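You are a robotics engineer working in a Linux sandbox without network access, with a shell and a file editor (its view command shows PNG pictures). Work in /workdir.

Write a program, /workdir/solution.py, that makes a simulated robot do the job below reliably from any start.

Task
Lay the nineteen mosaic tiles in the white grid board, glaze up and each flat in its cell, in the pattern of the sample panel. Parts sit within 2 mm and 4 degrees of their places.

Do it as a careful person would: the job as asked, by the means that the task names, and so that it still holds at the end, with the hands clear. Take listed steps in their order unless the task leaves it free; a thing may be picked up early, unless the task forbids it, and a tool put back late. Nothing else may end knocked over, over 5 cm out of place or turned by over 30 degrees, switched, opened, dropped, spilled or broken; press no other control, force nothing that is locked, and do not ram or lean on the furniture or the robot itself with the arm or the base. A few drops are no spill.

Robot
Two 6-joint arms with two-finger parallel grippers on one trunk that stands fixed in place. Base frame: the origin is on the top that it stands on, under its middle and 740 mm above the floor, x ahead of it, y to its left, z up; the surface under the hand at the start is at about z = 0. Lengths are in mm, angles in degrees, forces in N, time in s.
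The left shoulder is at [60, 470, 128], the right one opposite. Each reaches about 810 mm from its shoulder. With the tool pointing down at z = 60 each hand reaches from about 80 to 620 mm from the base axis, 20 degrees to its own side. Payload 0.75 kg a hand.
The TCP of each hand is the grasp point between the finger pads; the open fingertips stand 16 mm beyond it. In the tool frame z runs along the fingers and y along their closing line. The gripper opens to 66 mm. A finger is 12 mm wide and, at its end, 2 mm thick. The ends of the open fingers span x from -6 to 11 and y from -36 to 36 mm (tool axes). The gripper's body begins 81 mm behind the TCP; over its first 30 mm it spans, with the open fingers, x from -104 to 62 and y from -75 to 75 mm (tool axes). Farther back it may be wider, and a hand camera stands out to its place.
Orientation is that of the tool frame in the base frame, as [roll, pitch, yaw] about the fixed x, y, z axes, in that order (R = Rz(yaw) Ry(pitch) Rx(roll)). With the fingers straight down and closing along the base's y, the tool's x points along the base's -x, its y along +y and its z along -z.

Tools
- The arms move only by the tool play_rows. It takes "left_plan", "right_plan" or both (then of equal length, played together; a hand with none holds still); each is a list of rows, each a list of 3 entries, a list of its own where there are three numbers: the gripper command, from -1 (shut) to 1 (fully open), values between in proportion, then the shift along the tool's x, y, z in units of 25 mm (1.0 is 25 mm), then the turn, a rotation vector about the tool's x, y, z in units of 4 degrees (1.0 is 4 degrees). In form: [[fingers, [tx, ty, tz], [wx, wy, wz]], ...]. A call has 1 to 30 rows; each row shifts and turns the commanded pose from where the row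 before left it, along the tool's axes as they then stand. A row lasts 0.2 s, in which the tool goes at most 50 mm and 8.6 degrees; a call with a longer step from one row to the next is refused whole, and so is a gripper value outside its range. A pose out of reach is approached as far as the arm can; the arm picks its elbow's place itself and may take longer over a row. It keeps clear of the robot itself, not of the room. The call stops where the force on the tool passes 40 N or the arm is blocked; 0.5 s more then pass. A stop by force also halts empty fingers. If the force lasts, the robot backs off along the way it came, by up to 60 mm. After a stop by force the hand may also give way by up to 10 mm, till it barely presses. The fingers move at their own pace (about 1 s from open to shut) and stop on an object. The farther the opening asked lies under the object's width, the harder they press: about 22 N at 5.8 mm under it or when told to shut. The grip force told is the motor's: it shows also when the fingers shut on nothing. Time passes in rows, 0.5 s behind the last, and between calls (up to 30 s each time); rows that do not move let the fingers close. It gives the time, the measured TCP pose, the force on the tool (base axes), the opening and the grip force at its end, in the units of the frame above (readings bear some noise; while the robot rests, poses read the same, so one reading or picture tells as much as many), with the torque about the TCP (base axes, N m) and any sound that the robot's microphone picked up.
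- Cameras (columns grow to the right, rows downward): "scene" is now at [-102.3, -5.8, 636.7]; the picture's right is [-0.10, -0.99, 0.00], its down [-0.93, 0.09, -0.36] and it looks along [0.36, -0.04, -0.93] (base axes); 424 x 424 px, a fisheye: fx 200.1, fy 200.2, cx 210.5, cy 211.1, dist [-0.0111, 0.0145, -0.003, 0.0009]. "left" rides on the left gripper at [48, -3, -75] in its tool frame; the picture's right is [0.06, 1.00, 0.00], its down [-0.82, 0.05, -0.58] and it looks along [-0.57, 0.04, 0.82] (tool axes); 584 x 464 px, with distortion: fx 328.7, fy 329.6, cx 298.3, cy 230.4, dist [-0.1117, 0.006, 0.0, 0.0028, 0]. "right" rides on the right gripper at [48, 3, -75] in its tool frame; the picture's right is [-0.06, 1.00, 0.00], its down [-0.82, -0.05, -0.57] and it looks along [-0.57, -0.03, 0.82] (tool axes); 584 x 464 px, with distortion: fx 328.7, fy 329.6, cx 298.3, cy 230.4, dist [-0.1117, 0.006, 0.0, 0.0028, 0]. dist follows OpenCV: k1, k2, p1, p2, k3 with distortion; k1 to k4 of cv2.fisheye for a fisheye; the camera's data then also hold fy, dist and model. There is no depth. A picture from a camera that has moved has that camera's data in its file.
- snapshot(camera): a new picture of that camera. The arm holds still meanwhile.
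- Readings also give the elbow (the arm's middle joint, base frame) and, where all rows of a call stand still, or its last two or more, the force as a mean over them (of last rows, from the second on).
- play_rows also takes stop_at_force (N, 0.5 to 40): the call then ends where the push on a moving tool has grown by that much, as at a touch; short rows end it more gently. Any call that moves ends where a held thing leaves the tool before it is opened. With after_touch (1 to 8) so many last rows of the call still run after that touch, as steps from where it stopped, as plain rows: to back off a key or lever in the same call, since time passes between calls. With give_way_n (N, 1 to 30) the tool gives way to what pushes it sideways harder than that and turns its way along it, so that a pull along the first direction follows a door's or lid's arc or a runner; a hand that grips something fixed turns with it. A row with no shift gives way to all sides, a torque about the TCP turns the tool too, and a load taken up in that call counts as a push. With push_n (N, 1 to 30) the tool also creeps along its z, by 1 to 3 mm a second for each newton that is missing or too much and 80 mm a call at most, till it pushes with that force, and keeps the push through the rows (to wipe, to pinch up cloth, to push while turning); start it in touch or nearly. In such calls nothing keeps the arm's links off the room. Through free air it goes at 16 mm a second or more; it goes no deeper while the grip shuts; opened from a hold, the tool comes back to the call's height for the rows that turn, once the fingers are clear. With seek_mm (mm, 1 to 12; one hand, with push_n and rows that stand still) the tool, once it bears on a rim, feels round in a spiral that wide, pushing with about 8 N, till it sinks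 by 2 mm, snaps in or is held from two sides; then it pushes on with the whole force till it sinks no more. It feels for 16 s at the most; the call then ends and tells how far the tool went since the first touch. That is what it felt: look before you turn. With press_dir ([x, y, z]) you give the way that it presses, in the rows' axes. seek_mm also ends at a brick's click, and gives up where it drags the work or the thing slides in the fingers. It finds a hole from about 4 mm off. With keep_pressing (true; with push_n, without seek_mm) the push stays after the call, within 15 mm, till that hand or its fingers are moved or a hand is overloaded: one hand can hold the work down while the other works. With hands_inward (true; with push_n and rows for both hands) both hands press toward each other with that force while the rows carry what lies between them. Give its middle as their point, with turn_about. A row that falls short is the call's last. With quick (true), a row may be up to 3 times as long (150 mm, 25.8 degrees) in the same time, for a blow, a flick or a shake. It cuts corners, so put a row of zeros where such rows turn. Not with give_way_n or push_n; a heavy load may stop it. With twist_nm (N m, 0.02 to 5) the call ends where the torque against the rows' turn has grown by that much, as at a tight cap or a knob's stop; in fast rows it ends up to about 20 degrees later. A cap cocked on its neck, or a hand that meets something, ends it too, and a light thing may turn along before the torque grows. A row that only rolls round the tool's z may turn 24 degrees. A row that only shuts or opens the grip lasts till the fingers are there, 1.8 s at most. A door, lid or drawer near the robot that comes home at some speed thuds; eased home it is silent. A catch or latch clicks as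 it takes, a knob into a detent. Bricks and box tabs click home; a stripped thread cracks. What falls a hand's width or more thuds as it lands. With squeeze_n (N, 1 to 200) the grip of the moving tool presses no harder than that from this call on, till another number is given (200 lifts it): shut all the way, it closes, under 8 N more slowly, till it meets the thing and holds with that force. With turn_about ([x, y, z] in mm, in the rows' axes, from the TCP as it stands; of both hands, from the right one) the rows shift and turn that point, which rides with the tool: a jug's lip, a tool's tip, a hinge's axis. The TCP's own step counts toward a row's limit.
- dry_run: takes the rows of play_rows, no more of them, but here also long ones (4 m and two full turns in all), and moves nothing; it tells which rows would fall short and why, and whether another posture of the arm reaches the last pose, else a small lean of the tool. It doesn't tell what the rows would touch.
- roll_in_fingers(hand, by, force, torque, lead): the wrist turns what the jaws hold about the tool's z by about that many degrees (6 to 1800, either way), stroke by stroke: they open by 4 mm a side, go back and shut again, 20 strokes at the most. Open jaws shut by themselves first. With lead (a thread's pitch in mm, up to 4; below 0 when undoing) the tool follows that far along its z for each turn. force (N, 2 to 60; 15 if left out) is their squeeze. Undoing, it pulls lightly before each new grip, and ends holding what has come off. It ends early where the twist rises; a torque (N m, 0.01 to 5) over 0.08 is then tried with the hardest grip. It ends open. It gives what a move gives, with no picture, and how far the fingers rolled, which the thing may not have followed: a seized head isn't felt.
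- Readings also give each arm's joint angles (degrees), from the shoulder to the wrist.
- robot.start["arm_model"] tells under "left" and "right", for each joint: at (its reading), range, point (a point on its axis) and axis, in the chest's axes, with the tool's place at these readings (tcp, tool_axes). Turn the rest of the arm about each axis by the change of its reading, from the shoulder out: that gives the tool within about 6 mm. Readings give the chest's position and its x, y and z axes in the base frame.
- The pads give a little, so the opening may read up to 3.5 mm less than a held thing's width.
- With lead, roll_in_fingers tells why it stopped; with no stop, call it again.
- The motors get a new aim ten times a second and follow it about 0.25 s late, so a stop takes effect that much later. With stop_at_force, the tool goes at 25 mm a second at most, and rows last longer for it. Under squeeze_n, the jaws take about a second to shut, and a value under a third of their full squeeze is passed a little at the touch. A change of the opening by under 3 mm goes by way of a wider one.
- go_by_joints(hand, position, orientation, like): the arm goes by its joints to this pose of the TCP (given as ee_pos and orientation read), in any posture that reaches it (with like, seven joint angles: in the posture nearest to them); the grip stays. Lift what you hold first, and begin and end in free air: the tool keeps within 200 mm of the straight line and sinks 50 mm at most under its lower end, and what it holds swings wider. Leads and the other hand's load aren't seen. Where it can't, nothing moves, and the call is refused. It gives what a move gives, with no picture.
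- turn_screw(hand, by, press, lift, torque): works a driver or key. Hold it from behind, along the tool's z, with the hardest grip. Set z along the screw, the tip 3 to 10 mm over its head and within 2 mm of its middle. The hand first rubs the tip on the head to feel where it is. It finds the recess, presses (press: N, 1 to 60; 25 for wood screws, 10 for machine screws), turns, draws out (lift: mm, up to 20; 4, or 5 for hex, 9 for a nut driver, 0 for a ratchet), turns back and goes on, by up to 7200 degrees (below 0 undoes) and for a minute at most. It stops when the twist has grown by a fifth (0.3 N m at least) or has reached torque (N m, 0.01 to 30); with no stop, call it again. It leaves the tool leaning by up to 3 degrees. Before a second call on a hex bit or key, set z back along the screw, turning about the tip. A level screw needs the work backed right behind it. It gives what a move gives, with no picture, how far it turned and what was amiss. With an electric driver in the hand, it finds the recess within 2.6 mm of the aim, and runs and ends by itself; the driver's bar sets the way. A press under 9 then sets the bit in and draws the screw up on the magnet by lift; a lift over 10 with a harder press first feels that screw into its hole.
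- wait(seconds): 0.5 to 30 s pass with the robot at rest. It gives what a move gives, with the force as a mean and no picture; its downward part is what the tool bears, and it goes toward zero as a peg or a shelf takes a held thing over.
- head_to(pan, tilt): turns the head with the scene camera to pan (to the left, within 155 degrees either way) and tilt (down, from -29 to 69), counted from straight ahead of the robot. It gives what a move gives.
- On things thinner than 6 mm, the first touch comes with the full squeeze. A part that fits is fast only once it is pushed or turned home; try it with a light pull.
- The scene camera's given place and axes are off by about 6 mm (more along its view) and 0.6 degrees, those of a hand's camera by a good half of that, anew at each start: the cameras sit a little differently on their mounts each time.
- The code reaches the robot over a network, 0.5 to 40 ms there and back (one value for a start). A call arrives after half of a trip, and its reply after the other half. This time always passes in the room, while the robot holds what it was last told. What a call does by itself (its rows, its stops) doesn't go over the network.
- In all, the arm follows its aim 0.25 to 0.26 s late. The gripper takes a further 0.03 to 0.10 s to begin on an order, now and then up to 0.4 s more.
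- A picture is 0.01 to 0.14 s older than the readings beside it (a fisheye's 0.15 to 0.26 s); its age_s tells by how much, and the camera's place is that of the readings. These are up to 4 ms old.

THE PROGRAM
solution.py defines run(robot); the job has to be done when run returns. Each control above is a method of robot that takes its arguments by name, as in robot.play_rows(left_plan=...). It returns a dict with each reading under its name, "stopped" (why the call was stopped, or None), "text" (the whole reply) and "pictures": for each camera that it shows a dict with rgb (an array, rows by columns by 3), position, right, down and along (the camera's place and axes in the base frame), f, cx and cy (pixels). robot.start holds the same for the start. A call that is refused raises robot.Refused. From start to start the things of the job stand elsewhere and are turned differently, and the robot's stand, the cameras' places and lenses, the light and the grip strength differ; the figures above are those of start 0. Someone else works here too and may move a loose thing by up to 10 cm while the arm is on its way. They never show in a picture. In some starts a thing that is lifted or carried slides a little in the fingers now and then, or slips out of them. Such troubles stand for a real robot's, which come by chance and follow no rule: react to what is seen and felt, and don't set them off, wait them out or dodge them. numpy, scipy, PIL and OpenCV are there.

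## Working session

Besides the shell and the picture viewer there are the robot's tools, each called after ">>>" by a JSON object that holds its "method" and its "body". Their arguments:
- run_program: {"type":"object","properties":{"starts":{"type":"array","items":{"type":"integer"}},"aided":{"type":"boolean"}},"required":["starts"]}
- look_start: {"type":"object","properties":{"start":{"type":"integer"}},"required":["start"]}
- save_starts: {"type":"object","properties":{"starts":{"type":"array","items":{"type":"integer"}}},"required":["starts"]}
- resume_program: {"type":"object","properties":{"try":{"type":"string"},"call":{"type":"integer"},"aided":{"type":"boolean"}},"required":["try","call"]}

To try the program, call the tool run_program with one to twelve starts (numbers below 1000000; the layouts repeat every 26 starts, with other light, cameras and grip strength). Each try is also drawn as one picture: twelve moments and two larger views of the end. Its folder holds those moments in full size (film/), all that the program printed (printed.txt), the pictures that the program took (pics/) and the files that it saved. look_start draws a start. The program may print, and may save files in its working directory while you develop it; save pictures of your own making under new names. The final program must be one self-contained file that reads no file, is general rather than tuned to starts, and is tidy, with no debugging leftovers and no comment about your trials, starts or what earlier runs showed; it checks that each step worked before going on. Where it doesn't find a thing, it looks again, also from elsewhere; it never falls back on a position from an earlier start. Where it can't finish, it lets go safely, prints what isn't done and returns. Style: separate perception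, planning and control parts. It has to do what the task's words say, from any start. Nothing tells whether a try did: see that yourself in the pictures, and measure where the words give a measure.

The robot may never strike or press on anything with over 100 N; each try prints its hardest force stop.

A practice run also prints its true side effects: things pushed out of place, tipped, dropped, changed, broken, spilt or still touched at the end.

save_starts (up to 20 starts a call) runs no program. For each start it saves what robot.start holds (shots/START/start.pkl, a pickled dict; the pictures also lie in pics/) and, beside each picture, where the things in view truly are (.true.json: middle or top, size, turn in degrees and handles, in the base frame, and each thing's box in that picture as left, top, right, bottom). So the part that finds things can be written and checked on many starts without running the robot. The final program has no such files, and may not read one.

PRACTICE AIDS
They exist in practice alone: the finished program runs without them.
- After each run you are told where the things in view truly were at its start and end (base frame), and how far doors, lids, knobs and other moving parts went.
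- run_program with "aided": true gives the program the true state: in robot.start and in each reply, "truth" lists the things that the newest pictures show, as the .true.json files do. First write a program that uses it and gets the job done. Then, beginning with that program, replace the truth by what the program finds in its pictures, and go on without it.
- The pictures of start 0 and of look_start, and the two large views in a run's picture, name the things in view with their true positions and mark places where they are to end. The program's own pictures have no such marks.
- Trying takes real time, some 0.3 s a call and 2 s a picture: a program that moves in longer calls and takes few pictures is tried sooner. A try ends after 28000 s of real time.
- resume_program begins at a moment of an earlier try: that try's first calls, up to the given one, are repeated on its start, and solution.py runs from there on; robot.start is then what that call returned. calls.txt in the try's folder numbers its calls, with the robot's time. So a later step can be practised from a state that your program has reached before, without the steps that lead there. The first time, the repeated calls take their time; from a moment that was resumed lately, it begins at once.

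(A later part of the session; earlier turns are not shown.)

>>> {"method": "run_program", "body": {"starts": [76,77,78,79,80,81,82,83,84,85,86,87]}}

```text
start 76: the program crashed; ended at 12 s after 6 calls; force stops 0; side effects: none; picture: runs/026_start76/film.png
truly, at the start (base frame, mm): grid board middle [345.0, 100.0, 10.0], turned -90.0 degrees; mosaic tile middle [249.0, -310.0, 14.0], turned 42.0 degrees; mosaic tile middle [219.0, 507.0, 14.0], turned -120.0 degrees; mosaic tile middle [448.0, -169.0, 20.0], turned 68.0 degrees; mosaic tile middle [285.0, 427.0, 20.0], turned -177.0 degrees; mosaic tile middle [563.0, -128.0, 20.0], turned 41.0 degrees; mosaic tile middle [574.0, -323.0, 20.0], turned 105.0 degrees; mosaic tile middle [188.0, 375.0, 5.0], turned 144.0 degrees; mosaic tile middle [313.0, -220.0, 20.0], turned -105.0 degrees; mosaic tile middle [409.0, 322.0, 20.0], turned 150.0 degrees; mosaic tile middle [193.0, -130.0, 5.0], turned -89.0 degrees; mosaic tile middle [470.0, -322.0, 20.0], turned -122.0 degrees; mosaic tile middle [552.0, -226.0, 20.0], turned 60.0 degrees; mosaic tile middle [325.0, 587.0, 5.0], turned -147.0 degrees; mosaic tile middle [317.0, -121.0, 20.0], turned 156.0 degrees; mosaic tile middle [577.0, 395.0, 5.0], turned 3.0 degrees
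truly, at the end (base frame, mm): grid board middle [345.0, 100.0, 10.0], turned -90.0 degrees; mosaic tile middle [249.0, -310.0, 14.0], turned 42.0 degrees; mosaic tile middle [219.0, 507.0, 14.0], turned -120.0 degrees; mosaic tile middle [421.0, 584.0, 5.0], turned -25.0 degrees; mosaic tile middle [448.0, -169.0, 20.0], turned 68.0 degrees; mosaic tile middle [285.0, 427.0, 20.0], turned -177.0 degrees; mosaic tile middle [559.0, 485.0, 5.0], turned 84.0 degrees; mosaic tile middle [563.0, -128.0, 20.0], turned 41.0 degrees; mosaic tile middle [574.0, -323.0, 20.0], turned 105.0 degrees; mosaic tile middle [188.0, 375.0, 5.0], turned 144.0 degrees; mosaic tile middle [313.0, -220.0, 20.0], turned -105.0 degrees; mosaic tile middle [409.0, 322.0, 20.0], turned 150.0 degrees; mosaic tile middle [193.0, -130.0, 5.0], turned -89.0 degrees; mosaic tile middle [470.0, -322.0, 20.0], turned -122.0 degrees; mosaic tile middle [552.0, -226.0, 20.0], turned 60.0 degrees; mosaic tile middle [325.0, 587.0, 5.0], turned -147.0 degrees
Traceback (most recent call last):
  File "solution.py", line 2202, in run
    try: _run(_Robot(robot))
         ~~~~^^^^^^^^^^^^^^^
  File "solution.py", line 2136, in run
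    job.work()
    ~~~~~~~~^^
  File "solution.py", line 2112, in work
    self.prepare()
    ~~~~~~~~~~~~^^
  File "solution.py", line 1649, in prepare
    return self.calibrate_arms()
           ~~~~~~~~~~~~~~~~~~~^^
  File "solution.py", line 1614, in calibrate_arms
    view = arm.look()
  File "solution.py", line 1354, in look
    trace('drift', self, reply)
    ~~~~~^^^^^^^^^^^^^^^^^^^^^^
  File "solution.py", line 2158, in trace
    s,r=a; d=np.array(r[s.side+'_ee_pos'])-s.reading[:3,3]; w=r[s.side+'_gripper_width']-s.width
                      ~^^^^^^^^^^^^^^^^^^
KeyError: 'right_ee_pos'

start 77: the program crashed; ended at 11 s after 6 calls; force stops 0; side effects: none; picture: runs/026_start77/film.png
truly, at the start (base frame, mm): grid board middle [344.0, 89.0, 10.0], turned -90.0 degrees; mosaic tile middle [282.0, -458.0, 18.0], turned 172.0 degrees; mosaic tile middle [258.0, 401.0, 20.0], turned 84.0 degrees; mosaic tile middle [453.0, 356.0, 20.0], turned -27.0 degrees; mosaic tile middle [390.0, -166.0, 20.0], turned 128.0 degrees; mosaic tile middle [479.0, 600.0, 5.0], turned -18.0 degrees; mosaic tile middle [183.0, 316.0, 5.0], turned -99.0 degrees; mosaic tile middle [522.0, -215.0, 20.0], turned -76.0 degrees; mosaic tile middle [410.0, -418.0, 18.0], turned -143.0 degrees; mosaic tile middle [192.0, 518.0, 13.0], turned 15.0 degrees; mosaic tile middle [524.0, -130.0, 20.0], turned -125.0 degrees; mosaic tile middle [356.0, 597.0, 5.0], turned 170.0 degrees; mosaic tile middle [218.0, -205.0, 20.0], turned -120.0 degrees; mosaic tile middle [490.0, -333.0, 20.0], turned -88.0 degrees; mosaic tile middle [570.0, -278.0, 20.0], turned -167.0 degrees; mosaic tile middle [364.0, 408.0, 20.0], turned -106.0 degrees
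truly, at the end (base frame, mm): grid board middle [344.0, 89.0, 10.0], turned -90.0 degrees; mosaic tile middle [282.0, -458.0, 18.0], turned 172.0 degrees; mosaic tile middle [258.0, 401.0, 20.0], turned 84.0 degrees; mosaic tile middle [453.0, 356.0, 20.0], turned -27.0 degrees; mosaic tile middle [390.0, -166.0, 20.0], turned 128.0 degrees; mosaic tile middle [479.0, 600.0, 5.0], turned -18.0 degrees; mosaic tile middle [183.0, 316.0, 5.0], turned -99.0 degrees; mosaic tile middle [522.0, -215.0, 20.0], turned -76.0 degrees; mosaic tile middle [410.0, -418.0, 18.0], turned -143.0 degrees; mosaic tile middle [192.0, 518.0, 13.0], turned 15.0 degrees; mosaic tile middle [524.0, -130.0, 20.0], turned -125.0 degrees; mosaic tile middle [356.0, 597.0, 5.0], turned 170.0 degrees; mosaic tile middle [218.0, -205.0, 20.0], turned -120.0 degrees; mosaic tile middle [490.0, -333.0, 20.0], turned -88.0 degrees; mosaic tile middle [364.0, 408.0, 20.0], turned -106.0 degrees; mosaic tile middle [235.0, -369.0, 20.0], turned -50.0 degrees
Traceback (most recent call last):
  File "solution.py", line 2202, in run
    try: _run(_Robot(robot))
         ~~~~^^^^^^^^^^^^^^^
  File "solution.py", line 2136, in run
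    job.work()
    ~~~~~~~~^^
  File "solution.py", line 2112, in work
    self.prepare()
    ~~~~~~~~~~~~^^
  File "solution.py", line 1649, in prepare
    return self.calibrate_arms()
           ~~~~~~~~~~~~~~~~~~~^^
  File "solution.py", line 1614, in calibrate_arms
    view = arm.look()
  File "solution.py", line 1354, in look
    trace('drift', self, reply)
    ~~~~~^^^^^^^^^^^^^^^^^^^^^^
  File "solution.py", line 2158, in trace
    s,r=a; d=np.array(r[s.side+'_ee_pos'])-s.reading[:3,3]; w=r[s.side+'_gripper_width']-s.width
                      ~^^^^^^^^^^^^^^^^^^
KeyError: 'right_ee_pos'

start 78: the program crashed; ended at 12 s after 6 calls; force stops 0; side effects: none; picture: runs/026_start78/film.png
truly, at the start (base frame, mm): grid board middle [363.0, 96.0, 10.0], turned -90.0 degrees; mosaic tile middle [450.0, -285.0, 20.0], turned 26.0 degrees; mosaic tile middle [274.0, 511.0, 20.0], turned -168.0 degrees; mosaic tile middle [556.0, 303.0, 5.0], turned -69.0 degrees; mosaic tile middle [554.0, -252.0, 20.0], turned -143.0 degrees; mosaic tile middle [336.0, 413.0, 20.0], turned 125.0 degrees; mosaic tile middle [372.0, 287.0, 20.0], turned -94.0 degrees; mosaic tile middle [290.0, -226.0, 20.0], turned -149.0 degrees; mosaic tile middle [419.0, -381.0, 14.0], turned -134.0 degrees; mosaic tile middle [544.0, -139.0, 20.0], turned -98.0 degrees; mosaic tile middle [191.0, 350.0, 5.0], turned -136.0 degrees; mosaic tile middle [247.0, -123.0, 20.0], turned -176.0 degrees; mosaic tile middle [624.0, -150.0, 5.0], turned -161.0 degrees; mosaic tile middle [193.0, -259.0, 5.0], turned -139.0 degrees; mosaic tile middle [303.0, -403.0, 5.0], turned -36.0 degrees; mosaic tile middle [560.0, 405.0, 5.0], turned -10.0 degrees
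truly, at the end (base frame, mm): grid board middle [363.0, 96.0, 10.0], turned -90.0 degrees; mosaic tile middle [450.0, -285.0, 20.0], turned 26.0 degrees; mosaic tile middle [274.0, 511.0, 20.0], turned -168.0 degrees; mosaic tile middle [556.0, 303.0, 5.0], turned -69.0 degrees; mosaic tile middle [554.0, -252.0, 20.0], turned -143.0 degrees; mosaic tile middle [336.0, 413.0, 20.0], turned 125.0 degrees; mosaic tile middle [372.0, 287.0, 20.0], turned -94.0 degrees; mosaic tile middle [290.0, -226.0, 20.0], turned -149.0 degrees; mosaic tile middle [419.0, -381.0, 14.0], turned -134.0 degrees; mosaic tile middle [543.0, 554.0, 5.0], turned 43.0 degrees; mosaic tile middle [544.0, -139.0, 20.0], turned -98.0 degrees; mosaic tile middle [191.0, 350.0, 5.0], turned -136.0 degrees; mosaic tile middle [247.0, -123.0, 20.0], turned -176.0 degrees; mosaic tile middle [624.0, -150.0, 5.0], turned -161.0 degrees; mosaic tile middle [193.0, -259.0, 5.0], turned -139.0 degrees; mosaic tile middle [363.0, 546.0, 20.0], turned 60.0 degrees
Traceback (most recent call last):
  File "solution.py", line 2202, in run
    try: _run(_Robot(robot))
         ~~~~^^^^^^^^^^^^^^^
  File "solution.py", line 2136, in run
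    job.work()
    ~~~~~~~~^^
  File "solution.py", line 2112, in work
    self.prepare()
    ~~~~~~~~~~~~^^
  File "solution.py", line 1649, in prepare
    return self.calibrate_arms()
           ~~~~~~~~~~~~~~~~~~~^^
  File "solution.py", line 1614, in calibrate_arms
    view = arm.look()
  File "solution.py", line 1354, in look
    trace('drift', self, reply)
    ~~~~~^^^^^^^^^^^^^^^^^^^^^^
  File "solution.py", line 2158, in trace
    s,r=a; d=np.array(r[s.side+'_ee_pos'])-s.reading[:3,3]; w=r[s.side+'_gripper_width']-s.width
                      ~^^^^^^^^^^^^^^^^^^
KeyError: 'right_ee_pos'

start 79: the program crashed; ended at 12 s after 6 calls; force stops 0; side effects: none; picture: runs/026_start79/film.png
truly, at the start (base frame, mm): grid board middle [313.0, 93.0, 10.0], turned -90.0 degrees; mosaic tile middle [455.0, -371.0, 14.0], turned 79.0 degrees; mosaic tile middle [189.0, -108.0, 20.0], turned 76.0 degrees; mosaic tile middle [259.0, 410.0, 20.0], turned -121.0 degrees; mosaic tile middle [385.0, 297.0, 20.0], turned 28.0 degrees; mosaic tile middle [286.0, -407.0, 5.0], turned -95.0 degrees; mosaic tile middle [271.0, -131.0, 20.0], turned 16.0 degrees; mosaic tile middle [541.0, -250.0, 20.0], turned 143.0 degrees; mosaic tile middle [150.0, 336.0, 5.0], turned -47.0 degrees; mosaic tile middle [142.0, -293.0, 5.0], turned 86.0 degrees; mosaic tile middle [561.0, -114.0, 14.0], turned -171.0 degrees; mosaic tile middle [414.0, -260.0, 20.0], turned -153.0 degrees; mosaic tile middle [272.0, -223.0, 20.0], turned 142.0 degrees; mosaic tile middle [401.0, -113.0, 20.0], turned -101.0 degrees; firing batt middle [366.0, -220.0, 8.0], turned -89.0 degrees; sample panel middle [588.0, 96.0, 157.0], turned -90.0 degrees
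truly, at the end (base frame, mm): grid board middle [313.0, 93.0, 10.0], turned -90.0 degrees; mosaic tile middle [455.0, -371.0, 14.0], turned 79.0 degrees; mosaic tile middle [275.0, 569.0, 15.0], turned -116.0 degrees; mosaic tile middle [485.0, 435.0, 5.0], turned -10.0 degrees; mosaic tile middle [189.0, -108.0, 20.0], turned 76.0 degrees; mosaic tile middle [259.0, 410.0, 20.0], turned -121.0 degrees; mosaic tile middle [385.0, 297.0, 20.0], turned 28.0 degrees; mosaic tile middle [286.0, -407.0, 5.0], turned -95.0 degrees; mosaic tile middle [271.0, -131.0, 20.0], turned 16.0 degrees; mosaic tile middle [489.0, 350.0, 5.0], turned -114.0 degrees; mosaic tile middle [541.0, -250.0, 20.0], turned 143.0 degrees; mosaic tile middle [150.0, 336.0, 5.0], turned -47.0 degrees; mosaic tile middle [142.0, -293.0, 5.0], turned 86.0 degrees; mosaic tile middle [561.0, -114.0, 14.0], turned -171.0 degrees; mosaic tile middle [414.0, -260.0, 20.0], turned -153.0 degrees; mosaic tile middle [181.0, 577.0, 13.0], turned 77.0 degrees
Traceback (most recent call last):
  File "solution.py", line 2202, in run
    try: _run(_Robot(robot))
         ~~~~^^^^^^^^^^^^^^^
  File "solution.py", line 2136, in run
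    job.work()
    ~~~~~~~~^^
  File "solution.py", line 2112, in work
    self.prepare()
    ~~~~~~~~~~~~^^
  File "solution.py", line 1649, in prepare
    return self.calibrate_arms()
           ~~~~~~~~~~~~~~~~~~~^^
  File "solution.py", line 1614, in calibrate_arms
    view = arm.look()
  File "solution.py", line 1354, in look
    trace('drift', self, reply)
    ~~~~~^^^^^^^^^^^^^^^^^^^^^^
  File "solution.py", line 2158, in trace
    s,r=a; d=np.array(r[s.side+'_ee_pos'])-s.reading[:3,3]; w=r[s.side+'_gripper_width']-s.width
                      ~^^^^^^^^^^^^^^^^^^
KeyError: 'right_ee_pos'

start 80: the program crashed; ended at 12 s after 6 calls; force stops 0; side effects: none; picture: runs/026_start80/film.png
truly, at the start (base frame, mm): grid board middle [319.0, 104.0, 10.0], turned -2.0 degrees; mosaic tile middle [216.0, -299.0, 15.0], turned -122.0 degrees; mosaic tile middle [521.0, 312.0, 14.0], turned -60.0 degrees; mosaic tile middle [394.0, -135.0, 20.0], turned -54.0 degrees; mosaic tile middle [283.0, 331.0, 20.0], turned -93.0 degrees; mosaic tile middle [365.0, -234.0, 20.0], turned -147.0 degrees; mosaic tile middle [358.0, -382.0, 5.0], turned 50.0 degrees; mosaic tile middle [283.0, 418.0, 20.0], turned -96.0 degrees; mosaic tile middle [199.0, -134.0, 5.0], turned 112.0 degrees; mosaic tile middle [194.0, 521.0, 5.0], turned 164.0 degrees; mosaic tile middle [549.0, -120.0, 20.0], turned 165.0 degrees; mosaic tile middle [283.0, -115.0, 20.0], turned 84.0 degrees; mosaic tile middle [564.0, -239.0, 20.0], turned -165.0 degrees; mosaic tile middle [272.0, -399.0, 5.0], turned 1.0 degrees; mosaic tile middle [382.0, 320.0, 20.0], turned 71.0 degrees; mosaic tile middle [533.0, 433.0, 13.0], turned 81.0 degrees
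truly, at the end (base frame, mm): grid board middle [319.0, 104.0, 10.0], turned -2.0 degrees; mosaic tile middle [216.0, -299.0, 15.0], turned -122.0 degrees; mosaic tile middle [457.0, 505.0, 20.0], turned -90.0 degrees; mosaic tile middle [521.0, 312.0, 14.0], turned -60.0 degrees; mosaic tile middle [394.0, -135.0, 20.0], turned -54.0 degrees; mosaic tile middle [370.0, 478.0, 20.0], turned 140.0 degrees; mosaic tile middle [283.0, 331.0, 20.0], turned -93.0 degrees; mosaic tile middle [365.0, -234.0, 20.0], turned -147.0 degrees; mosaic tile middle [358.0, -382.0, 5.0], turned 50.0 degrees; mosaic tile middle [283.0, 418.0, 20.0], turned -96.0 degrees; mosaic tile middle [199.0, -134.0, 5.0], turned 112.0 degrees; mosaic tile middle [194.0, 521.0, 5.0], turned 164.0 degrees; mosaic tile middle [549.0, -120.0, 20.0], turned 165.0 degrees; mosaic tile middle [283.0, -115.0, 20.0], turned 84.0 degrees; mosaic tile middle [564.0, -239.0, 20.0], turned -165.0 degrees; mosaic tile middle [405.0, 595.0, 5.0], turned 27.0 degrees
Traceback (most recent call last):
  File "solution.py", line 2202, in run
    try: _run(_Robot(robot))
         ~~~~^^^^^^^^^^^^^^^
  File "solution.py", line 2136, in run
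    job.work()
    ~~~~~~~~^^
  File "solution.py", line 2112, in work
    self.prepare()
    ~~~~~~~~~~~~^^
  File "solution.py", line 1649, in prepare
    return self.calibrate_arms()
           ~~~~~~~~~~~~~~~~~~~^^
  File "solution.py", line 1614, in calibrate_arms
    view = arm.look()
  File "solution.py", line 1354, in look
    trace('drift', self, reply)
    ~~~~~^^^^^^^^^^^^^^^^^^^^^^
  File "solution.py", line 2158, in trace
    s,r=a; d=np.array(r[s.side+'_ee_pos'])-s.reading[:3,3]; w=r[s.side+'_gripper_width']-s.width
                      ~^^^^^^^^^^^^^^^^^^
KeyError: 'right_ee_pos'

start 81: the program crashed; ended at 11 s after 6 calls; force stops 0; side effects: none; picture: runs/026_start81/film.png
truly, at the start (base frame, mm): grid board middle [303.0, 81.0, 10.0], turned 91.0 degrees; mosaic tile middle [186.0, -360.0, 19.0], turned -130.0 degrees; mosaic tile middle [465.0, 526.0, 16.0], turned 118.0 degrees; mosaic tile middle [491.0, 329.0, 5.0], turned -157.0 degrees; mosaic tile middle [325.0, -139.0, 20.0], turned -97.0 degrees; mosaic tile middle [272.0, 304.0, 20.0], turned -175.0 degrees; mosaic tile middle [351.0, 498.0, 20.0], turned 168.0 degrees; mosaic tile middle [286.0, -222.0, 20.0], turned 133.0 degrees; mosaic tile middle [397.0, -396.0, 5.0], turned 57.0 degrees; mosaic tile middle [205.0, 426.0, 20.0], turned 27.0 degrees; mosaic tile middle [505.0, -341.0, 20.0], turned 177.0 degrees; mosaic tile middle [282.0, 594.0, 5.0], turned -168.0 degrees; mosaic tile middle [152.0, -149.0, 5.0], turned 26.0 degrees; mosaic tile middle [276.0, -309.0, 20.0], turned 91.0 degrees; mosaic tile middle [445.0, -252.0, 20.0], turned 121.0 degrees; mosaic tile middle [516.0, 416.0, 5.0], turned 18.0 degrees
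truly, at the end (base frame, mm): grid board middle [303.0, 81.0, 10.0], turned 91.0 degrees; mosaic tile middle [186.0, -360.0, 19.0], turned -130.0 degrees; mosaic tile middle [465.0, 526.0, 16.0], turned 118.0 degrees; mosaic tile middle [491.0, 329.0, 5.0], turned -157.0 degrees; mosaic tile middle [325.0, -139.0, 20.0], turned -97.0 degrees; mosaic tile middle [272.0, 304.0, 20.0], turned -175.0 degrees; mosaic tile middle [351.0, 498.0, 20.0], turned 168.0 degrees; mosaic tile middle [286.0, -222.0, 20.0], turned 133.0 degrees; mosaic tile middle [397.0, -396.0, 5.0], turned 57.0 degrees; mosaic tile middle [205.0, 426.0, 20.0], turned 27.0 degrees; mosaic tile middle [505.0, -341.0, 20.0], turned 177.0 degrees; mosaic tile middle [282.0, 594.0, 5.0], turned -168.0 degrees; mosaic tile middle [152.0, -149.0, 5.0], turned 26.0 degrees; mosaic tile middle [276.0, -309.0, 20.0], turned 91.0 degrees; mosaic tile middle [445.0, -252.0, 20.0], turned 121.0 degrees; mosaic tile middle [516.0, 416.0, 5.0], turned 18.0 degrees
Traceback (most recent call last):
  File "solution.py", line 2202, in run
    try: _run(_Robot(robot))
         ~~~~^^^^^^^^^^^^^^^
  File "solution.py", line 2136, in run
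    job.work()
    ~~~~~~~~^^
  File "solution.py", line 2112, in work
    self.prepare()
    ~~~~~~~~~~~~^^
  File "solution.py", line 1649, in prepare
    return self.calibrate_arms()
           ~~~~~~~~~~~~~~~~~~~^^
  File "solution.py", line 1614, in calibrate_arms
    view = arm.look()
  File "solution.py", line 1354, in look
    trace('drift', self, reply)
    ~~~~~^^^^^^^^^^^^^^^^^^^^^^
  File "solution.py", line 2158, in trace
    s,r=a; d=np.array(r[s.side+'_ee_pos'])-s.reading[:3,3]; w=r[s.side+'_gripper_width']-s.width
                      ~^^^^^^^^^^^^^^^^^^
KeyError: 'right_ee_pos'

start 82: the program crashed; ended at 10 s after 6 calls; force stops 0; side effects: none; picture: runs/026_start82/film.png
truly, at the start (base frame, mm): grid board middle [295.0, 75.0, 10.0], turned 176.0 degrees; mosaic tile middle [253.0, -411.0, 16.0], turned -3.0 degrees; mosaic tile middle [555.0, 420.0, 5.0], turned 171.0 degrees; mosaic tile middle [494.0, 331.0, 20.0], turned 153.0 degrees; mosaic tile middle [446.0, -399.0, 14.0], turned 63.0 degrees; mosaic tile middle [281.0, 329.0, 20.0], turned 80.0 degrees; mosaic tile middle [394.0, 491.0, 20.0], turned -91.0 degrees; mosaic tile middle [278.0, -261.0, 20.0], turned -91.0 degrees; mosaic tile middle [459.0, -298.0, 20.0], turned 69.0 degrees; mosaic tile middle [197.0, 308.0, 5.0], turned -93.0 degrees; mosaic tile middle [488.0, -175.0, 20.0], turned -52.0 degrees; mosaic tile middle [502.0, 594.0, 5.0], turned 174.0 degrees; mosaic tile middle [149.0, -198.0, 20.0], turned 107.0 degrees; mosaic tile middle [353.0, -388.0, 20.0], turned -80.0 degrees; mosaic tile middle [352.0, -253.0, 20.0], turned -168.0 degrees; mosaic tile middle [377.0, 585.0, 5.0], turned -179.0 degrees
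truly, at the end (base frame, mm): grid board middle [295.0, 75.0, 10.0], turned 176.0 degrees; mosaic tile middle [253.0, -411.0, 16.0], turned -3.0 degrees; mosaic tile middle [555.0, 420.0, 5.0], turned 171.0 degrees; mosaic tile middle [494.0, 331.0, 20.0], turned 153.0 degrees; mosaic tile middle [446.0, -399.0, 14.0], turned 63.0 degrees; mosaic tile middle [281.0, 329.0, 20.0], turned 80.0 degrees; mosaic tile middle [394.0, 491.0, 20.0], turned -91.0 degrees; mosaic tile middle [278.0, -261.0, 20.0], turned -91.0 degrees; mosaic tile middle [459.0, -298.0, 20.0], turned 69.0 degrees; mosaic tile middle [197.0, 308.0, 5.0], turned -93.0 degrees; mosaic tile middle [488.0, -175.0, 20.0], turned -52.0 degrees; mosaic tile middle [502.0, 594.0, 5.0], turned 174.0 degrees; mosaic tile middle [149.0, -198.0, 20.0], turned 107.0 degrees; mosaic tile middle [353.0, -388.0, 20.0], turned -80.0 degrees; mosaic tile middle [352.0, -253.0, 20.0], turned -168.0 degrees; mosaic tile middle [377.0, 585.0, 5.0], turned -179.0 degrees
Traceback (most recent call last):
  File "solution.py", line 2202, in run
    try: _run(_Robot(robot))
         ~~~~^^^^^^^^^^^^^^^
  File "solution.py", line 2136, in run
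    job.work()
    ~~~~~~~~^^
  File "solution.py", line 2112, in work
    self.prepare()
    ~~~~~~~~~~~~^^
  File "solution.py", line 1649, in prepare
    return self.calibrate_arms()
           ~~~~~~~~~~~~~~~~~~~^^
  File "solution.py", line 1614, in calibrate_arms
    view = arm.look()
  File "solution.py", line 1354, in look
    trace('drift', self, reply)
    ~~~~~^^^^^^^^^^^^^^^^^^^^^^
  File "solution.py", line 2158, in trace
    s,r=a; d=np.array(r[s.side+'_ee_pos'])-s.reading[:3,3]; w=r[s.side+'_gripper_width']-s.width
                      ~^^^^^^^^^^^^^^^^^^
KeyError: 'right_ee_pos'

start 83: the program crashed; ended at 10 s after 6 calls; force stops 0; side effects: none; picture: runs/026_start83/film.png
truly, at the start (base frame, mm): grid board middle [321.0, 35.0, 10.0], turned -94.0 degrees; mosaic tile middle [284.0, -447.0, 20.0], turned 25.0 degrees; mosaic tile middle [195.0, 503.0, 5.0], turned -121.0 degrees; mosaic tile middle [489.0, 270.0, 20.0], turned 5.0 degrees; mosaic tile middle [300.0, -314.0, 20.0], turned -180.0 degrees; mosaic tile middle [410.0, 322.0, 20.0], turned 4.0 degrees; mosaic tile middle [529.0, 403.0, 5.0], turned -75.0 degrees; mosaic tile middle [390.0, -420.0, 20.0], turned 63.0 degrees; mosaic tile middle [559.0, -367.0, 20.0], turned 93.0 degrees; mosaic tile middle [234.0, 345.0, 20.0], turned -98.0 degrees; mosaic tile middle [607.0, -241.0, 15.0], turned 125.0 degrees; mosaic tile middle [585.0, 310.0, 5.0], turned 93.0 degrees; mosaic tile middle [285.0, -233.0, 20.0], turned -92.0 degrees; mosaic tile middle [533.0, -452.0, 15.0], turned -116.0 degrees; mosaic tile middle [206.0, -279.0, 5.0], turned 160.0 degrees; mosaic tile middle [333.0, 532.0, 5.0], turned -89.0 degrees
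truly, at the end (base frame, mm): grid board middle [321.0, 35.0, 10.0], turned -94.0 degrees; mosaic tile middle [284.0, -447.0, 20.0], turned 25.0 degrees; mosaic tile middle [195.0, 503.0, 5.0], turned -121.0 degrees; mosaic tile middle [489.0, 270.0, 20.0], turned 5.0 degrees; mosaic tile middle [300.0, -314.0, 20.0], turned -180.0 degrees; mosaic tile middle [410.0, 322.0, 20.0], turned 4.0 degrees; mosaic tile middle [529.0, 403.0, 5.0], turned -75.0 degrees; mosaic tile middle [390.0, -420.0, 20.0], turned 63.0 degrees; mosaic tile middle [234.0, 345.0, 20.0], turned -98.0 degrees; mosaic tile middle [607.0, -241.0, 15.0], turned 125.0 degrees; mosaic tile middle [585.0, 310.0, 5.0], turned 93.0 degrees; mosaic tile middle [285.0, -233.0, 20.0], turned -92.0 degrees; mosaic tile middle [206.0, -279.0, 5.0], turned 160.0 degrees; mosaic tile middle [333.0, 532.0, 5.0], turned -89.0 degrees; mosaic tile middle [410.0, -315.0, 20.0], turned 63.0 degrees; mosaic tile middle [284.0, 446.0, 20.0], turned -149.0 degrees
Traceback (most recent call last):
  File "solution.py", line 2202, in run
    try: _run(_Robot(robot))
         ~~~~^^^^^^^^^^^^^^^
  File "solution.py", line 2136, in run
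    job.work()
    ~~~~~~~~^^
  File "solution.py", line 2112, in work
    self.prepare()
    ~~~~~~~~~~~~^^
  File "solution.py", line 1649, in prepare
    return self.calibrate_arms()
           ~~~~~~~~~~~~~~~~~~~^^
  File "solution.py", line 1614, in calibrate_arms
    view = arm.look()
  File "solution.py", line 1354, in look
    trace('drift', self, reply)
    ~~~~~^^^^^^^^^^^^^^^^^^^^^^
  File "solution.py", line 2158, in trace
    s,r=a; d=np.array(r[s.side+'_ee_pos'])-s.reading[:3,3]; w=r[s.side+'_gripper_width']-s.width
                      ~^^^^^^^^^^^^^^^^^^
KeyError: 'right_ee_pos'

start 84: the program crashed; ended at 12 s after 6 calls; force stops 0; side effects: none; picture: runs/026_start84/film.png
truly, at the start (base frame, mm): grid board middle [363.0, 96.0, 10.0], turned -90.0 degrees; mosaic tile middle [283.0, -313.0, 20.0], turned -100.0 degrees; mosaic tile middle [448.0, 584.0, 5.0], turned 89.0 degrees; mosaic tile middle [547.0, 338.0, 5.0], turned -160.0 degrees; mosaic tile middle [370.0, -139.0, 20.0], turned -97.0 degrees; mosaic tile middle [523.0, 526.0, 14.0], turned 0.0 degrees; mosaic tile middle [318.0, 306.0, 20.0], turned 85.0 degrees; mosaic tile middle [198.0, -318.0, 5.0], turned 92.0 degrees; mosaic tile middle [275.0, -111.0, 20.0], turned 45.0 degrees; mosaic tile middle [268.0, 603.0, 5.0], turned 115.0 degrees; mosaic tile middle [509.0, -359.0, 20.0], turned -147.0 degrees; mosaic tile middle [422.0, 296.0, 20.0], turned 28.0 degrees; mosaic tile middle [468.0, -142.0, 20.0], turned -168.0 degrees; mosaic tile middle [311.0, -398.0, 5.0], turned -69.0 degrees; mosaic tile middle [639.0, -163.0, 5.0], turned 55.0 degrees; mosaic tile middle [199.0, 452.0, 5.0], turned -50.0 degrees
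truly, at the end (base frame, mm): grid board middle [363.0, 96.0, 10.0], turned -90.0 degrees; mosaic tile middle [283.0, -313.0, 20.0], turned -100.0 degrees; mosaic tile middle [448.0, 584.0, 5.0], turned 89.0 degrees; mosaic tile middle [547.0, 338.0, 5.0], turned -160.0 degrees; mosaic tile middle [370.0, -139.0, 20.0], turned -97.0 degrees; mosaic tile middle [523.0, 526.0, 14.0], turned 0.0 degrees; mosaic tile middle [318.0, 306.0, 20.0], turned 85.0 degrees; mosaic tile middle [198.0, -318.0, 5.0], turned 92.0 degrees; mosaic tile middle [275.0, -111.0, 20.0], turned 45.0 degrees; mosaic tile middle [268.0, 603.0, 5.0], turned 115.0 degrees; mosaic tile middle [509.0, -359.0, 20.0], turned -147.0 degrees; mosaic tile middle [422.0, 296.0, 20.0], turned 28.0 degrees; mosaic tile middle [468.0, -142.0, 20.0], turned -168.0 degrees; mosaic tile middle [311.0, -398.0, 5.0], turned -69.0 degrees; mosaic tile middle [639.0, -163.0, 5.0], turned 55.0 degrees; mosaic tile middle [199.0, 452.0, 5.0], turned -50.0 degrees
Traceback (most recent call last):
  File "solution.py", line 2202, in run
    try: _run(_Robot(robot))
         ~~~~^^^^^^^^^^^^^^^
  File "solution.py", line 2136, in run
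    job.work()
    ~~~~~~~~^^
  File "solution.py", line 2112, in work
    self.prepare()
    ~~~~~~~~~~~~^^
  File "solution.py", line 1649, in prepare
    return self.calibrate_arms()
           ~~~~~~~~~~~~~~~~~~~^^
  File "solution.py", line 1614, in calibrate_arms
    view = arm.look()
  File "solution.py", line 1354, in look
    trace('drift', self, reply)
    ~~~~~^^^^^^^^^^^^^^^^^^^^^^
  File "solution.py", line 2158, in trace
    s,r=a; d=np.array(r[s.side+'_ee_pos'])-s.reading[:3,3]; w=r[s.side+'_gripper_width']-s.width
                      ~^^^^^^^^^^^^^^^^^^
KeyError: 'right_ee_pos'

start 85: the program crashed; ended at 12 s after 6 calls; force stops 0; side effects: none; picture: runs/026_start85/film.png
truly, at the start (base frame, mm): grid board middle [337.0, 96.0, 10.0], turned -92.0 degrees; mosaic tile middle [283.0, -313.0, 20.0], turned -100.0 degrees; mosaic tile middle [193.0, 507.0, 5.0], turned 45.0 degrees; mosaic tile middle [356.0, -113.0, 20.0], turned -53.0 degrees; mosaic tile middle [208.0, 331.0, 5.0], turned 114.0 degrees; mosaic tile middle [411.0, -234.0, 20.0], turned -117.0 degrees; mosaic tile middle [214.0, -136.0, 14.0], turned 126.0 degrees; mosaic tile middle [323.0, 377.0, 20.0], turned 121.0 degrees; mosaic tile middle [584.0, -170.0, 20.0], turned -17.0 degrees; mosaic tile middle [264.0, -406.0, 5.0], turned -59.0 degrees; mosaic tile middle [414.0, -328.0, 20.0], turned 58.0 degrees; mosaic tile middle [541.0, -266.0, 20.0], turned -124.0 degrees; mosaic tile middle [277.0, 562.0, 16.0], turned 90.0 degrees; mosaic tile middle [191.0, -275.0, 5.0], turned 115.0 degrees; mosaic tile middle [511.0, 320.0, 18.0], turned 84.0 degrees; mosaic tile middle [410.0, 414.0, 20.0], turned 112.0 degrees
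truly, at the end (base frame, mm): grid board middle [337.0, 96.0, 10.0], turned -92.0 degrees; mosaic tile middle [283.0, -313.0, 20.0], turned -100.0 degrees; mosaic tile middle [193.0, 507.0, 5.0], turned 45.0 degrees; mosaic tile middle [593.0, 320.0, 5.0], turned -172.0 degrees; mosaic tile middle [356.0, -113.0, 20.0], turned -53.0 degrees; mosaic tile middle [362.0, 524.0, 20.0], turned 13.0 degrees; mosaic tile middle [208.0, 331.0, 5.0], turned 114.0 degrees; mosaic tile middle [411.0, -234.0, 20.0], turned -117.0 degrees; mosaic tile middle [214.0, -136.0, 14.0], turned 126.0 degrees; mosaic tile middle [323.0, 377.0, 20.0], turned 121.0 degrees; mosaic tile middle [584.0, -170.0, 20.0], turned -17.0 degrees; mosaic tile middle [545.0, 442.0, 5.0], turned -179.0 degrees; mosaic tile middle [264.0, -406.0, 5.0], turned -59.0 degrees; mosaic tile middle [414.0, -328.0, 20.0], turned 58.0 degrees; mosaic tile middle [541.0, -266.0, 20.0], turned -124.0 degrees; mosaic tile middle [277.0, 562.0, 16.0], turned 90.0 degrees
Traceback (most recent call last):
  File "solution.py", line 2202, in run
    try: _run(_Robot(robot))
         ~~~~^^^^^^^^^^^^^^^
  File "solution.py", line 2136, in run
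    job.work()
    ~~~~~~~~^^
  File "solution.py", line 2112, in work
    self.prepare()
    ~~~~~~~~~~~~^^
  File "solution.py", line 1649, in prepare
    return self.calibrate_arms()
           ~~~~~~~~~~~~~~~~~~~^^
  File "solution.py", line 1614, in calibrate_arms
    view = arm.look()
  File "solution.py", line 1354, in look
    trace('drift', self, reply)
    ~~~~~^^^^^^^^^^^^^^^^^^^^^^
  File "solution.py", line 2158, in trace
    s,r=a; d=np.array(r[s.side+'_ee_pos'])-s.reading[:3,3]; w=r[s.side+'_gripper_width']-s.width
                      ~^^^^^^^^^^^^^^^^^^
KeyError: 'right_ee_pos'

start 86: the program crashed; ended at 10 s after 6 calls; force stops 0; side effects: none; picture: runs/026_start86/film.png
truly, at the start (base frame, mm): grid board middle [288.0, 37.0, 10.0], turned 97.0 degrees; mosaic tile middle [307.0, -278.0, 20.0], turned -104.0 degrees; mosaic tile middle [464.0, 551.0, 5.0], turned -27.0 degrees; mosaic tile middle [576.0, 252.0, 5.0], turned -129.0 degrees; mosaic tile middle [545.0, -377.0, 20.0], turned -170.0 degrees; mosaic tile middle [370.0, 368.0, 20.0], turned -88.0 degrees; mosaic tile middle [215.0, 284.0, 14.0], turned -123.0 degrees; mosaic tile middle [452.0, -455.0, 5.0], turned 147.0 degrees; mosaic tile middle [429.0, -269.0, 20.0], turned -177.0 degrees; mosaic tile middle [284.0, 437.0, 20.0], turned 75.0 degrees; mosaic tile middle [621.0, -248.0, 5.0], turned -20.0 degrees; mosaic tile middle [352.0, 263.0, 20.0], turned -59.0 degrees; mosaic tile middle [186.0, -272.0, 5.0], turned -106.0 degrees; mosaic tile middle [457.0, -363.0, 20.0], turned -96.0 degrees; mosaic tile middle [533.0, -261.0, 20.0], turned 180.0 degrees; mosaic tile middle [198.0, 407.0, 5.0], turned 168.0 degrees
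truly, at the end (base frame, mm): grid board middle [288.0, 37.0, 10.0], turned 97.0 degrees; mosaic tile middle [307.0, -278.0, 20.0], turned -104.0 degrees; mosaic tile middle [464.0, 551.0, 5.0], turned -27.0 degrees; mosaic tile middle [576.0, 252.0, 5.0], turned -129.0 degrees; mosaic tile middle [370.0, 368.0, 20.0], turned -88.0 degrees; mosaic tile middle [215.0, 284.0, 14.0], turned -123.0 degrees; mosaic tile middle [429.0, -269.0, 20.0], turned -177.0 degrees; mosaic tile middle [284.0, 437.0, 20.0], turned 75.0 degrees; mosaic tile middle [352.0, 263.0, 20.0], turned -59.0 degrees; mosaic tile middle [186.0, -272.0, 5.0], turned -106.0 degrees; mosaic tile middle [457.0, -363.0, 20.0], turned -96.0 degrees; mosaic tile middle [533.0, -261.0, 20.0], turned 180.0 degrees; mosaic tile middle [198.0, 407.0, 5.0], turned 168.0 degrees; mosaic tile middle [302.0, -452.0, 5.0], turned -101.0 degrees; mosaic tile middle [200.0, 495.0, 5.0], turned 14.0 degrees; mosaic tile middle [541.0, 368.0, 5.0], turned -12.0 degrees
Traceback (most recent call last):
  File "solution.py", line 2202, in run
    try: _run(_Robot(robot))
         ~~~~^^^^^^^^^^^^^^^
  File "solution.py", line 2136, in run
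    job.work()
    ~~~~~~~~^^
  File "solution.py", line 2112, in work
    self.prepare()
    ~~~~~~~~~~~~^^
  File "solution.py", line 1649, in prepare
    return self.calibrate_arms()
           ~~~~~~~~~~~~~~~~~~~^^
  File "solution.py", line 1614, in calibrate_arms
    view = arm.look()
  File "solution.py", line 1354, in look
    trace('drift', self, reply)
    ~~~~~^^^^^^^^^^^^^^^^^^^^^^
  File "solution.py", line 2158, in trace
    s,r=a; d=np.array(r[s.side+'_ee_pos'])-s.reading[:3,3]; w=r[s.side+'_gripper_width']-s.width
                      ~^^^^^^^^^^^^^^^^^^
KeyError: 'right_ee_pos'

start 87: the program crashed; ended at 11 s after 6 calls; force stops 0; side effects: none; picture: runs/026_start87/film.png
truly, at the start (base frame, mm): grid board middle [363.0, 96.0, 10.0], turned -90.0 degrees; mosaic tile middle [222.0, -164.0, 5.0], turned -13.0 degrees; mosaic tile middle [512.0, 548.0, 17.0], turned 127.0 degrees; mosaic tile middle [471.0, 333.0, 20.0], turned 86.0 degrees; mosaic tile middle [188.0, -336.0, 5.0], turned 159.0 degrees; mosaic tile middle [256.0, 601.0, 5.0], turned -109.0 degrees; mosaic tile middle [285.0, 416.0, 20.0], turned -84.0 degrees; mosaic tile middle [574.0, -338.0, 20.0], turned 6.0 degrees; mosaic tile middle [327.0, -141.0, 20.0], turned 66.0 degrees; mosaic tile middle [202.0, 409.0, 5.0], turned -4.0 degrees; mosaic tile middle [397.0, -301.0, 20.0], turned -157.0 degrees; mosaic tile middle [366.0, 315.0, 20.0], turned -39.0 degrees; mosaic tile middle [350.0, -403.0, 5.0], turned -126.0 degrees; mosaic tile middle [441.0, -402.0, 5.0], turned 162.0 degrees; mosaic tile middle [441.0, -168.0, 20.0], turned 8.0 degrees; mosaic tile middle [258.0, 488.0, 20.0], turned -81.0 degrees
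truly, at the end (base frame, mm): grid board middle [363.0, 96.0, 10.0], turned -90.0 degrees; mosaic tile middle [222.0, -164.0, 5.0], turned -13.0 degrees; mosaic tile middle [512.0, 548.0, 17.0], turned 127.0 degrees; mosaic tile middle [471.0, 333.0, 20.0], turned 86.0 degrees; mosaic tile middle [188.0, -336.0, 5.0], turned 159.0 degrees; mosaic tile middle [256.0, 601.0, 5.0], turned -109.0 degrees; mosaic tile middle [285.0, 416.0, 20.0], turned -84.0 degrees; mosaic tile middle [327.0, -141.0, 20.0], turned 66.0 degrees; mosaic tile middle [202.0, 409.0, 5.0], turned -4.0 degrees; mosaic tile middle [397.0, -301.0, 20.0], turned -157.0 degrees; mosaic tile middle [366.0, 315.0, 20.0], turned -39.0 degrees; mosaic tile middle [350.0, -403.0, 5.0], turned -126.0 degrees; mosaic tile middle [441.0, -402.0, 5.0], turned 162.0 degrees; mosaic tile middle [441.0, -168.0, 20.0], turned 8.0 degrees; mosaic tile middle [258.0, 488.0, 20.0], turned -81.0 degrees; mosaic tile middle [530.0, -134.0, 20.0], turned 167.0 degrees
Traceback (most recent call last):
  File "solution.py", line 2202, in run
    try: _run(_Robot(robot))
         ~~~~^^^^^^^^^^^^^^^
  File "solution.py", line 2136, in run
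    job.work()
    ~~~~~~~~^^
  File "solution.py", line 2112, in work
    self.prepare()
    ~~~~~~~~~~~~^^
  File "solution.py", line 1649, in prepare
    return self.calibrate_arms()
           ~~~~~~~~~~~~~~~~~~~^^
  File "solution.py", line 1614, in calibrate_arms
    view = arm.look()
  File "solution.py", line 1354, in look
    trace('drift', self, reply)
    ~~~~~^^^^^^^^^^^^^^^^^^^^^^
  File "solution.py", line 2158, in trace
    s,r=a; d=np.array(r[s.side+'_ee_pos'])-s.reading[:3,3]; w=r[s.side+'_gripper_width']-s.width
                      ~^^^^^^^^^^^^^^^^^^
KeyError: 'right_ee_pos'
```

```bash
cd /workdir && grep -n "def look" -A 30 src/d_control.py && diff -r src src_v7
```

```text
51:    def look(self):
52-        reply = self.robot.snapshot(camera=self.side)
53-        trace('drift', self, reply)
54-        self.take(reply)
55-        view = View(reply["pictures"][self.side], self.cast)
56-        view.camera = self.tool @ self.mount
57-        hide_fingers(view, self.tool, self.width)
58-        trace('look', self, view)
59-        return view
60-
61-    def lead(self, q):
62-        """How far each joint's aim must lie from q to get there, going the way it is heading."""
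63-        upper, forearm, hand = self.kin.levers(q)
64-        load = upper + 0.65 * forearm + 0.25 * hand
65-        sag = np.array([0, 3.45 * load + 0.06, 2.3 * forearm - 0.27, 0, 1.3 * hand + 0.05, 0])
66-        friction = np.array([0.21, 1.82 * abs(load) + 0.465, 0.45, 0.14, 0.24, 0.14])
67-        trim = self.trim.mean(0) + self.heading * (self.trim[1] - self.trim[0]) / 2
68-        return (self.heading * friction - sag) * DEG + trim
69-
70-    def anchor(self, aim):
71-        """Goes by the joints to a pose in free air, after which the commanded pose is known for sure."""
72-        angles = Rotation.from_matrix(aim[:3, :3]).as_euler("xyz", degrees=True)
73-        try:
74-            self.take(self.robot.go_by_joints(hand=self.side, position=aim[:3, 3].tolist(), orientation=angles.tolist()))
75-            self.aim = aim
76-        except self.robot.Refused:
77-            trace('REFUSED', self.side)
78-            self.aim = self.kin.forward(self.q + self.lead(self.q))
79-
80-    def send(self, rows):
81-        """Plays rows; returns what has kept them from being played to their end, or None."""
diff -r src/b2_models.py src_v7/b2_models.py
84,85d83
<     elif near_kind == FALL:                  # white outshines the dark joint around it a little
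<         inner = inner + 0.15 * normal + 0.8 * np.sin(slant) * UP
diff -r src/d_control.py src_v7/d_control.py
52,55c52
<         reply = self.robot.snapshot(camera=self.side)
<         trace('drift', self, reply)
<         self.take(reply)
<         view = View(reply["pictures"][self.side], self.cast)
---
>         view = View(self.robot.snapshot(camera=self.side)["pictures"][self.side], self.cast)
diff -r src/e_task.py src_v7/e_task.py
336c336
<         if abs(miss[:3] @ tile.frame[:3, 2]) > 0.43 * move.grip.depth or np.linalg.norm(miss[:3]) > 4.5:
---
>         if abs(miss[:3] @ tile.frame[:3, 2]) > 2.2 or np.linalg.norm(miss[:3]) > 4.5:
```

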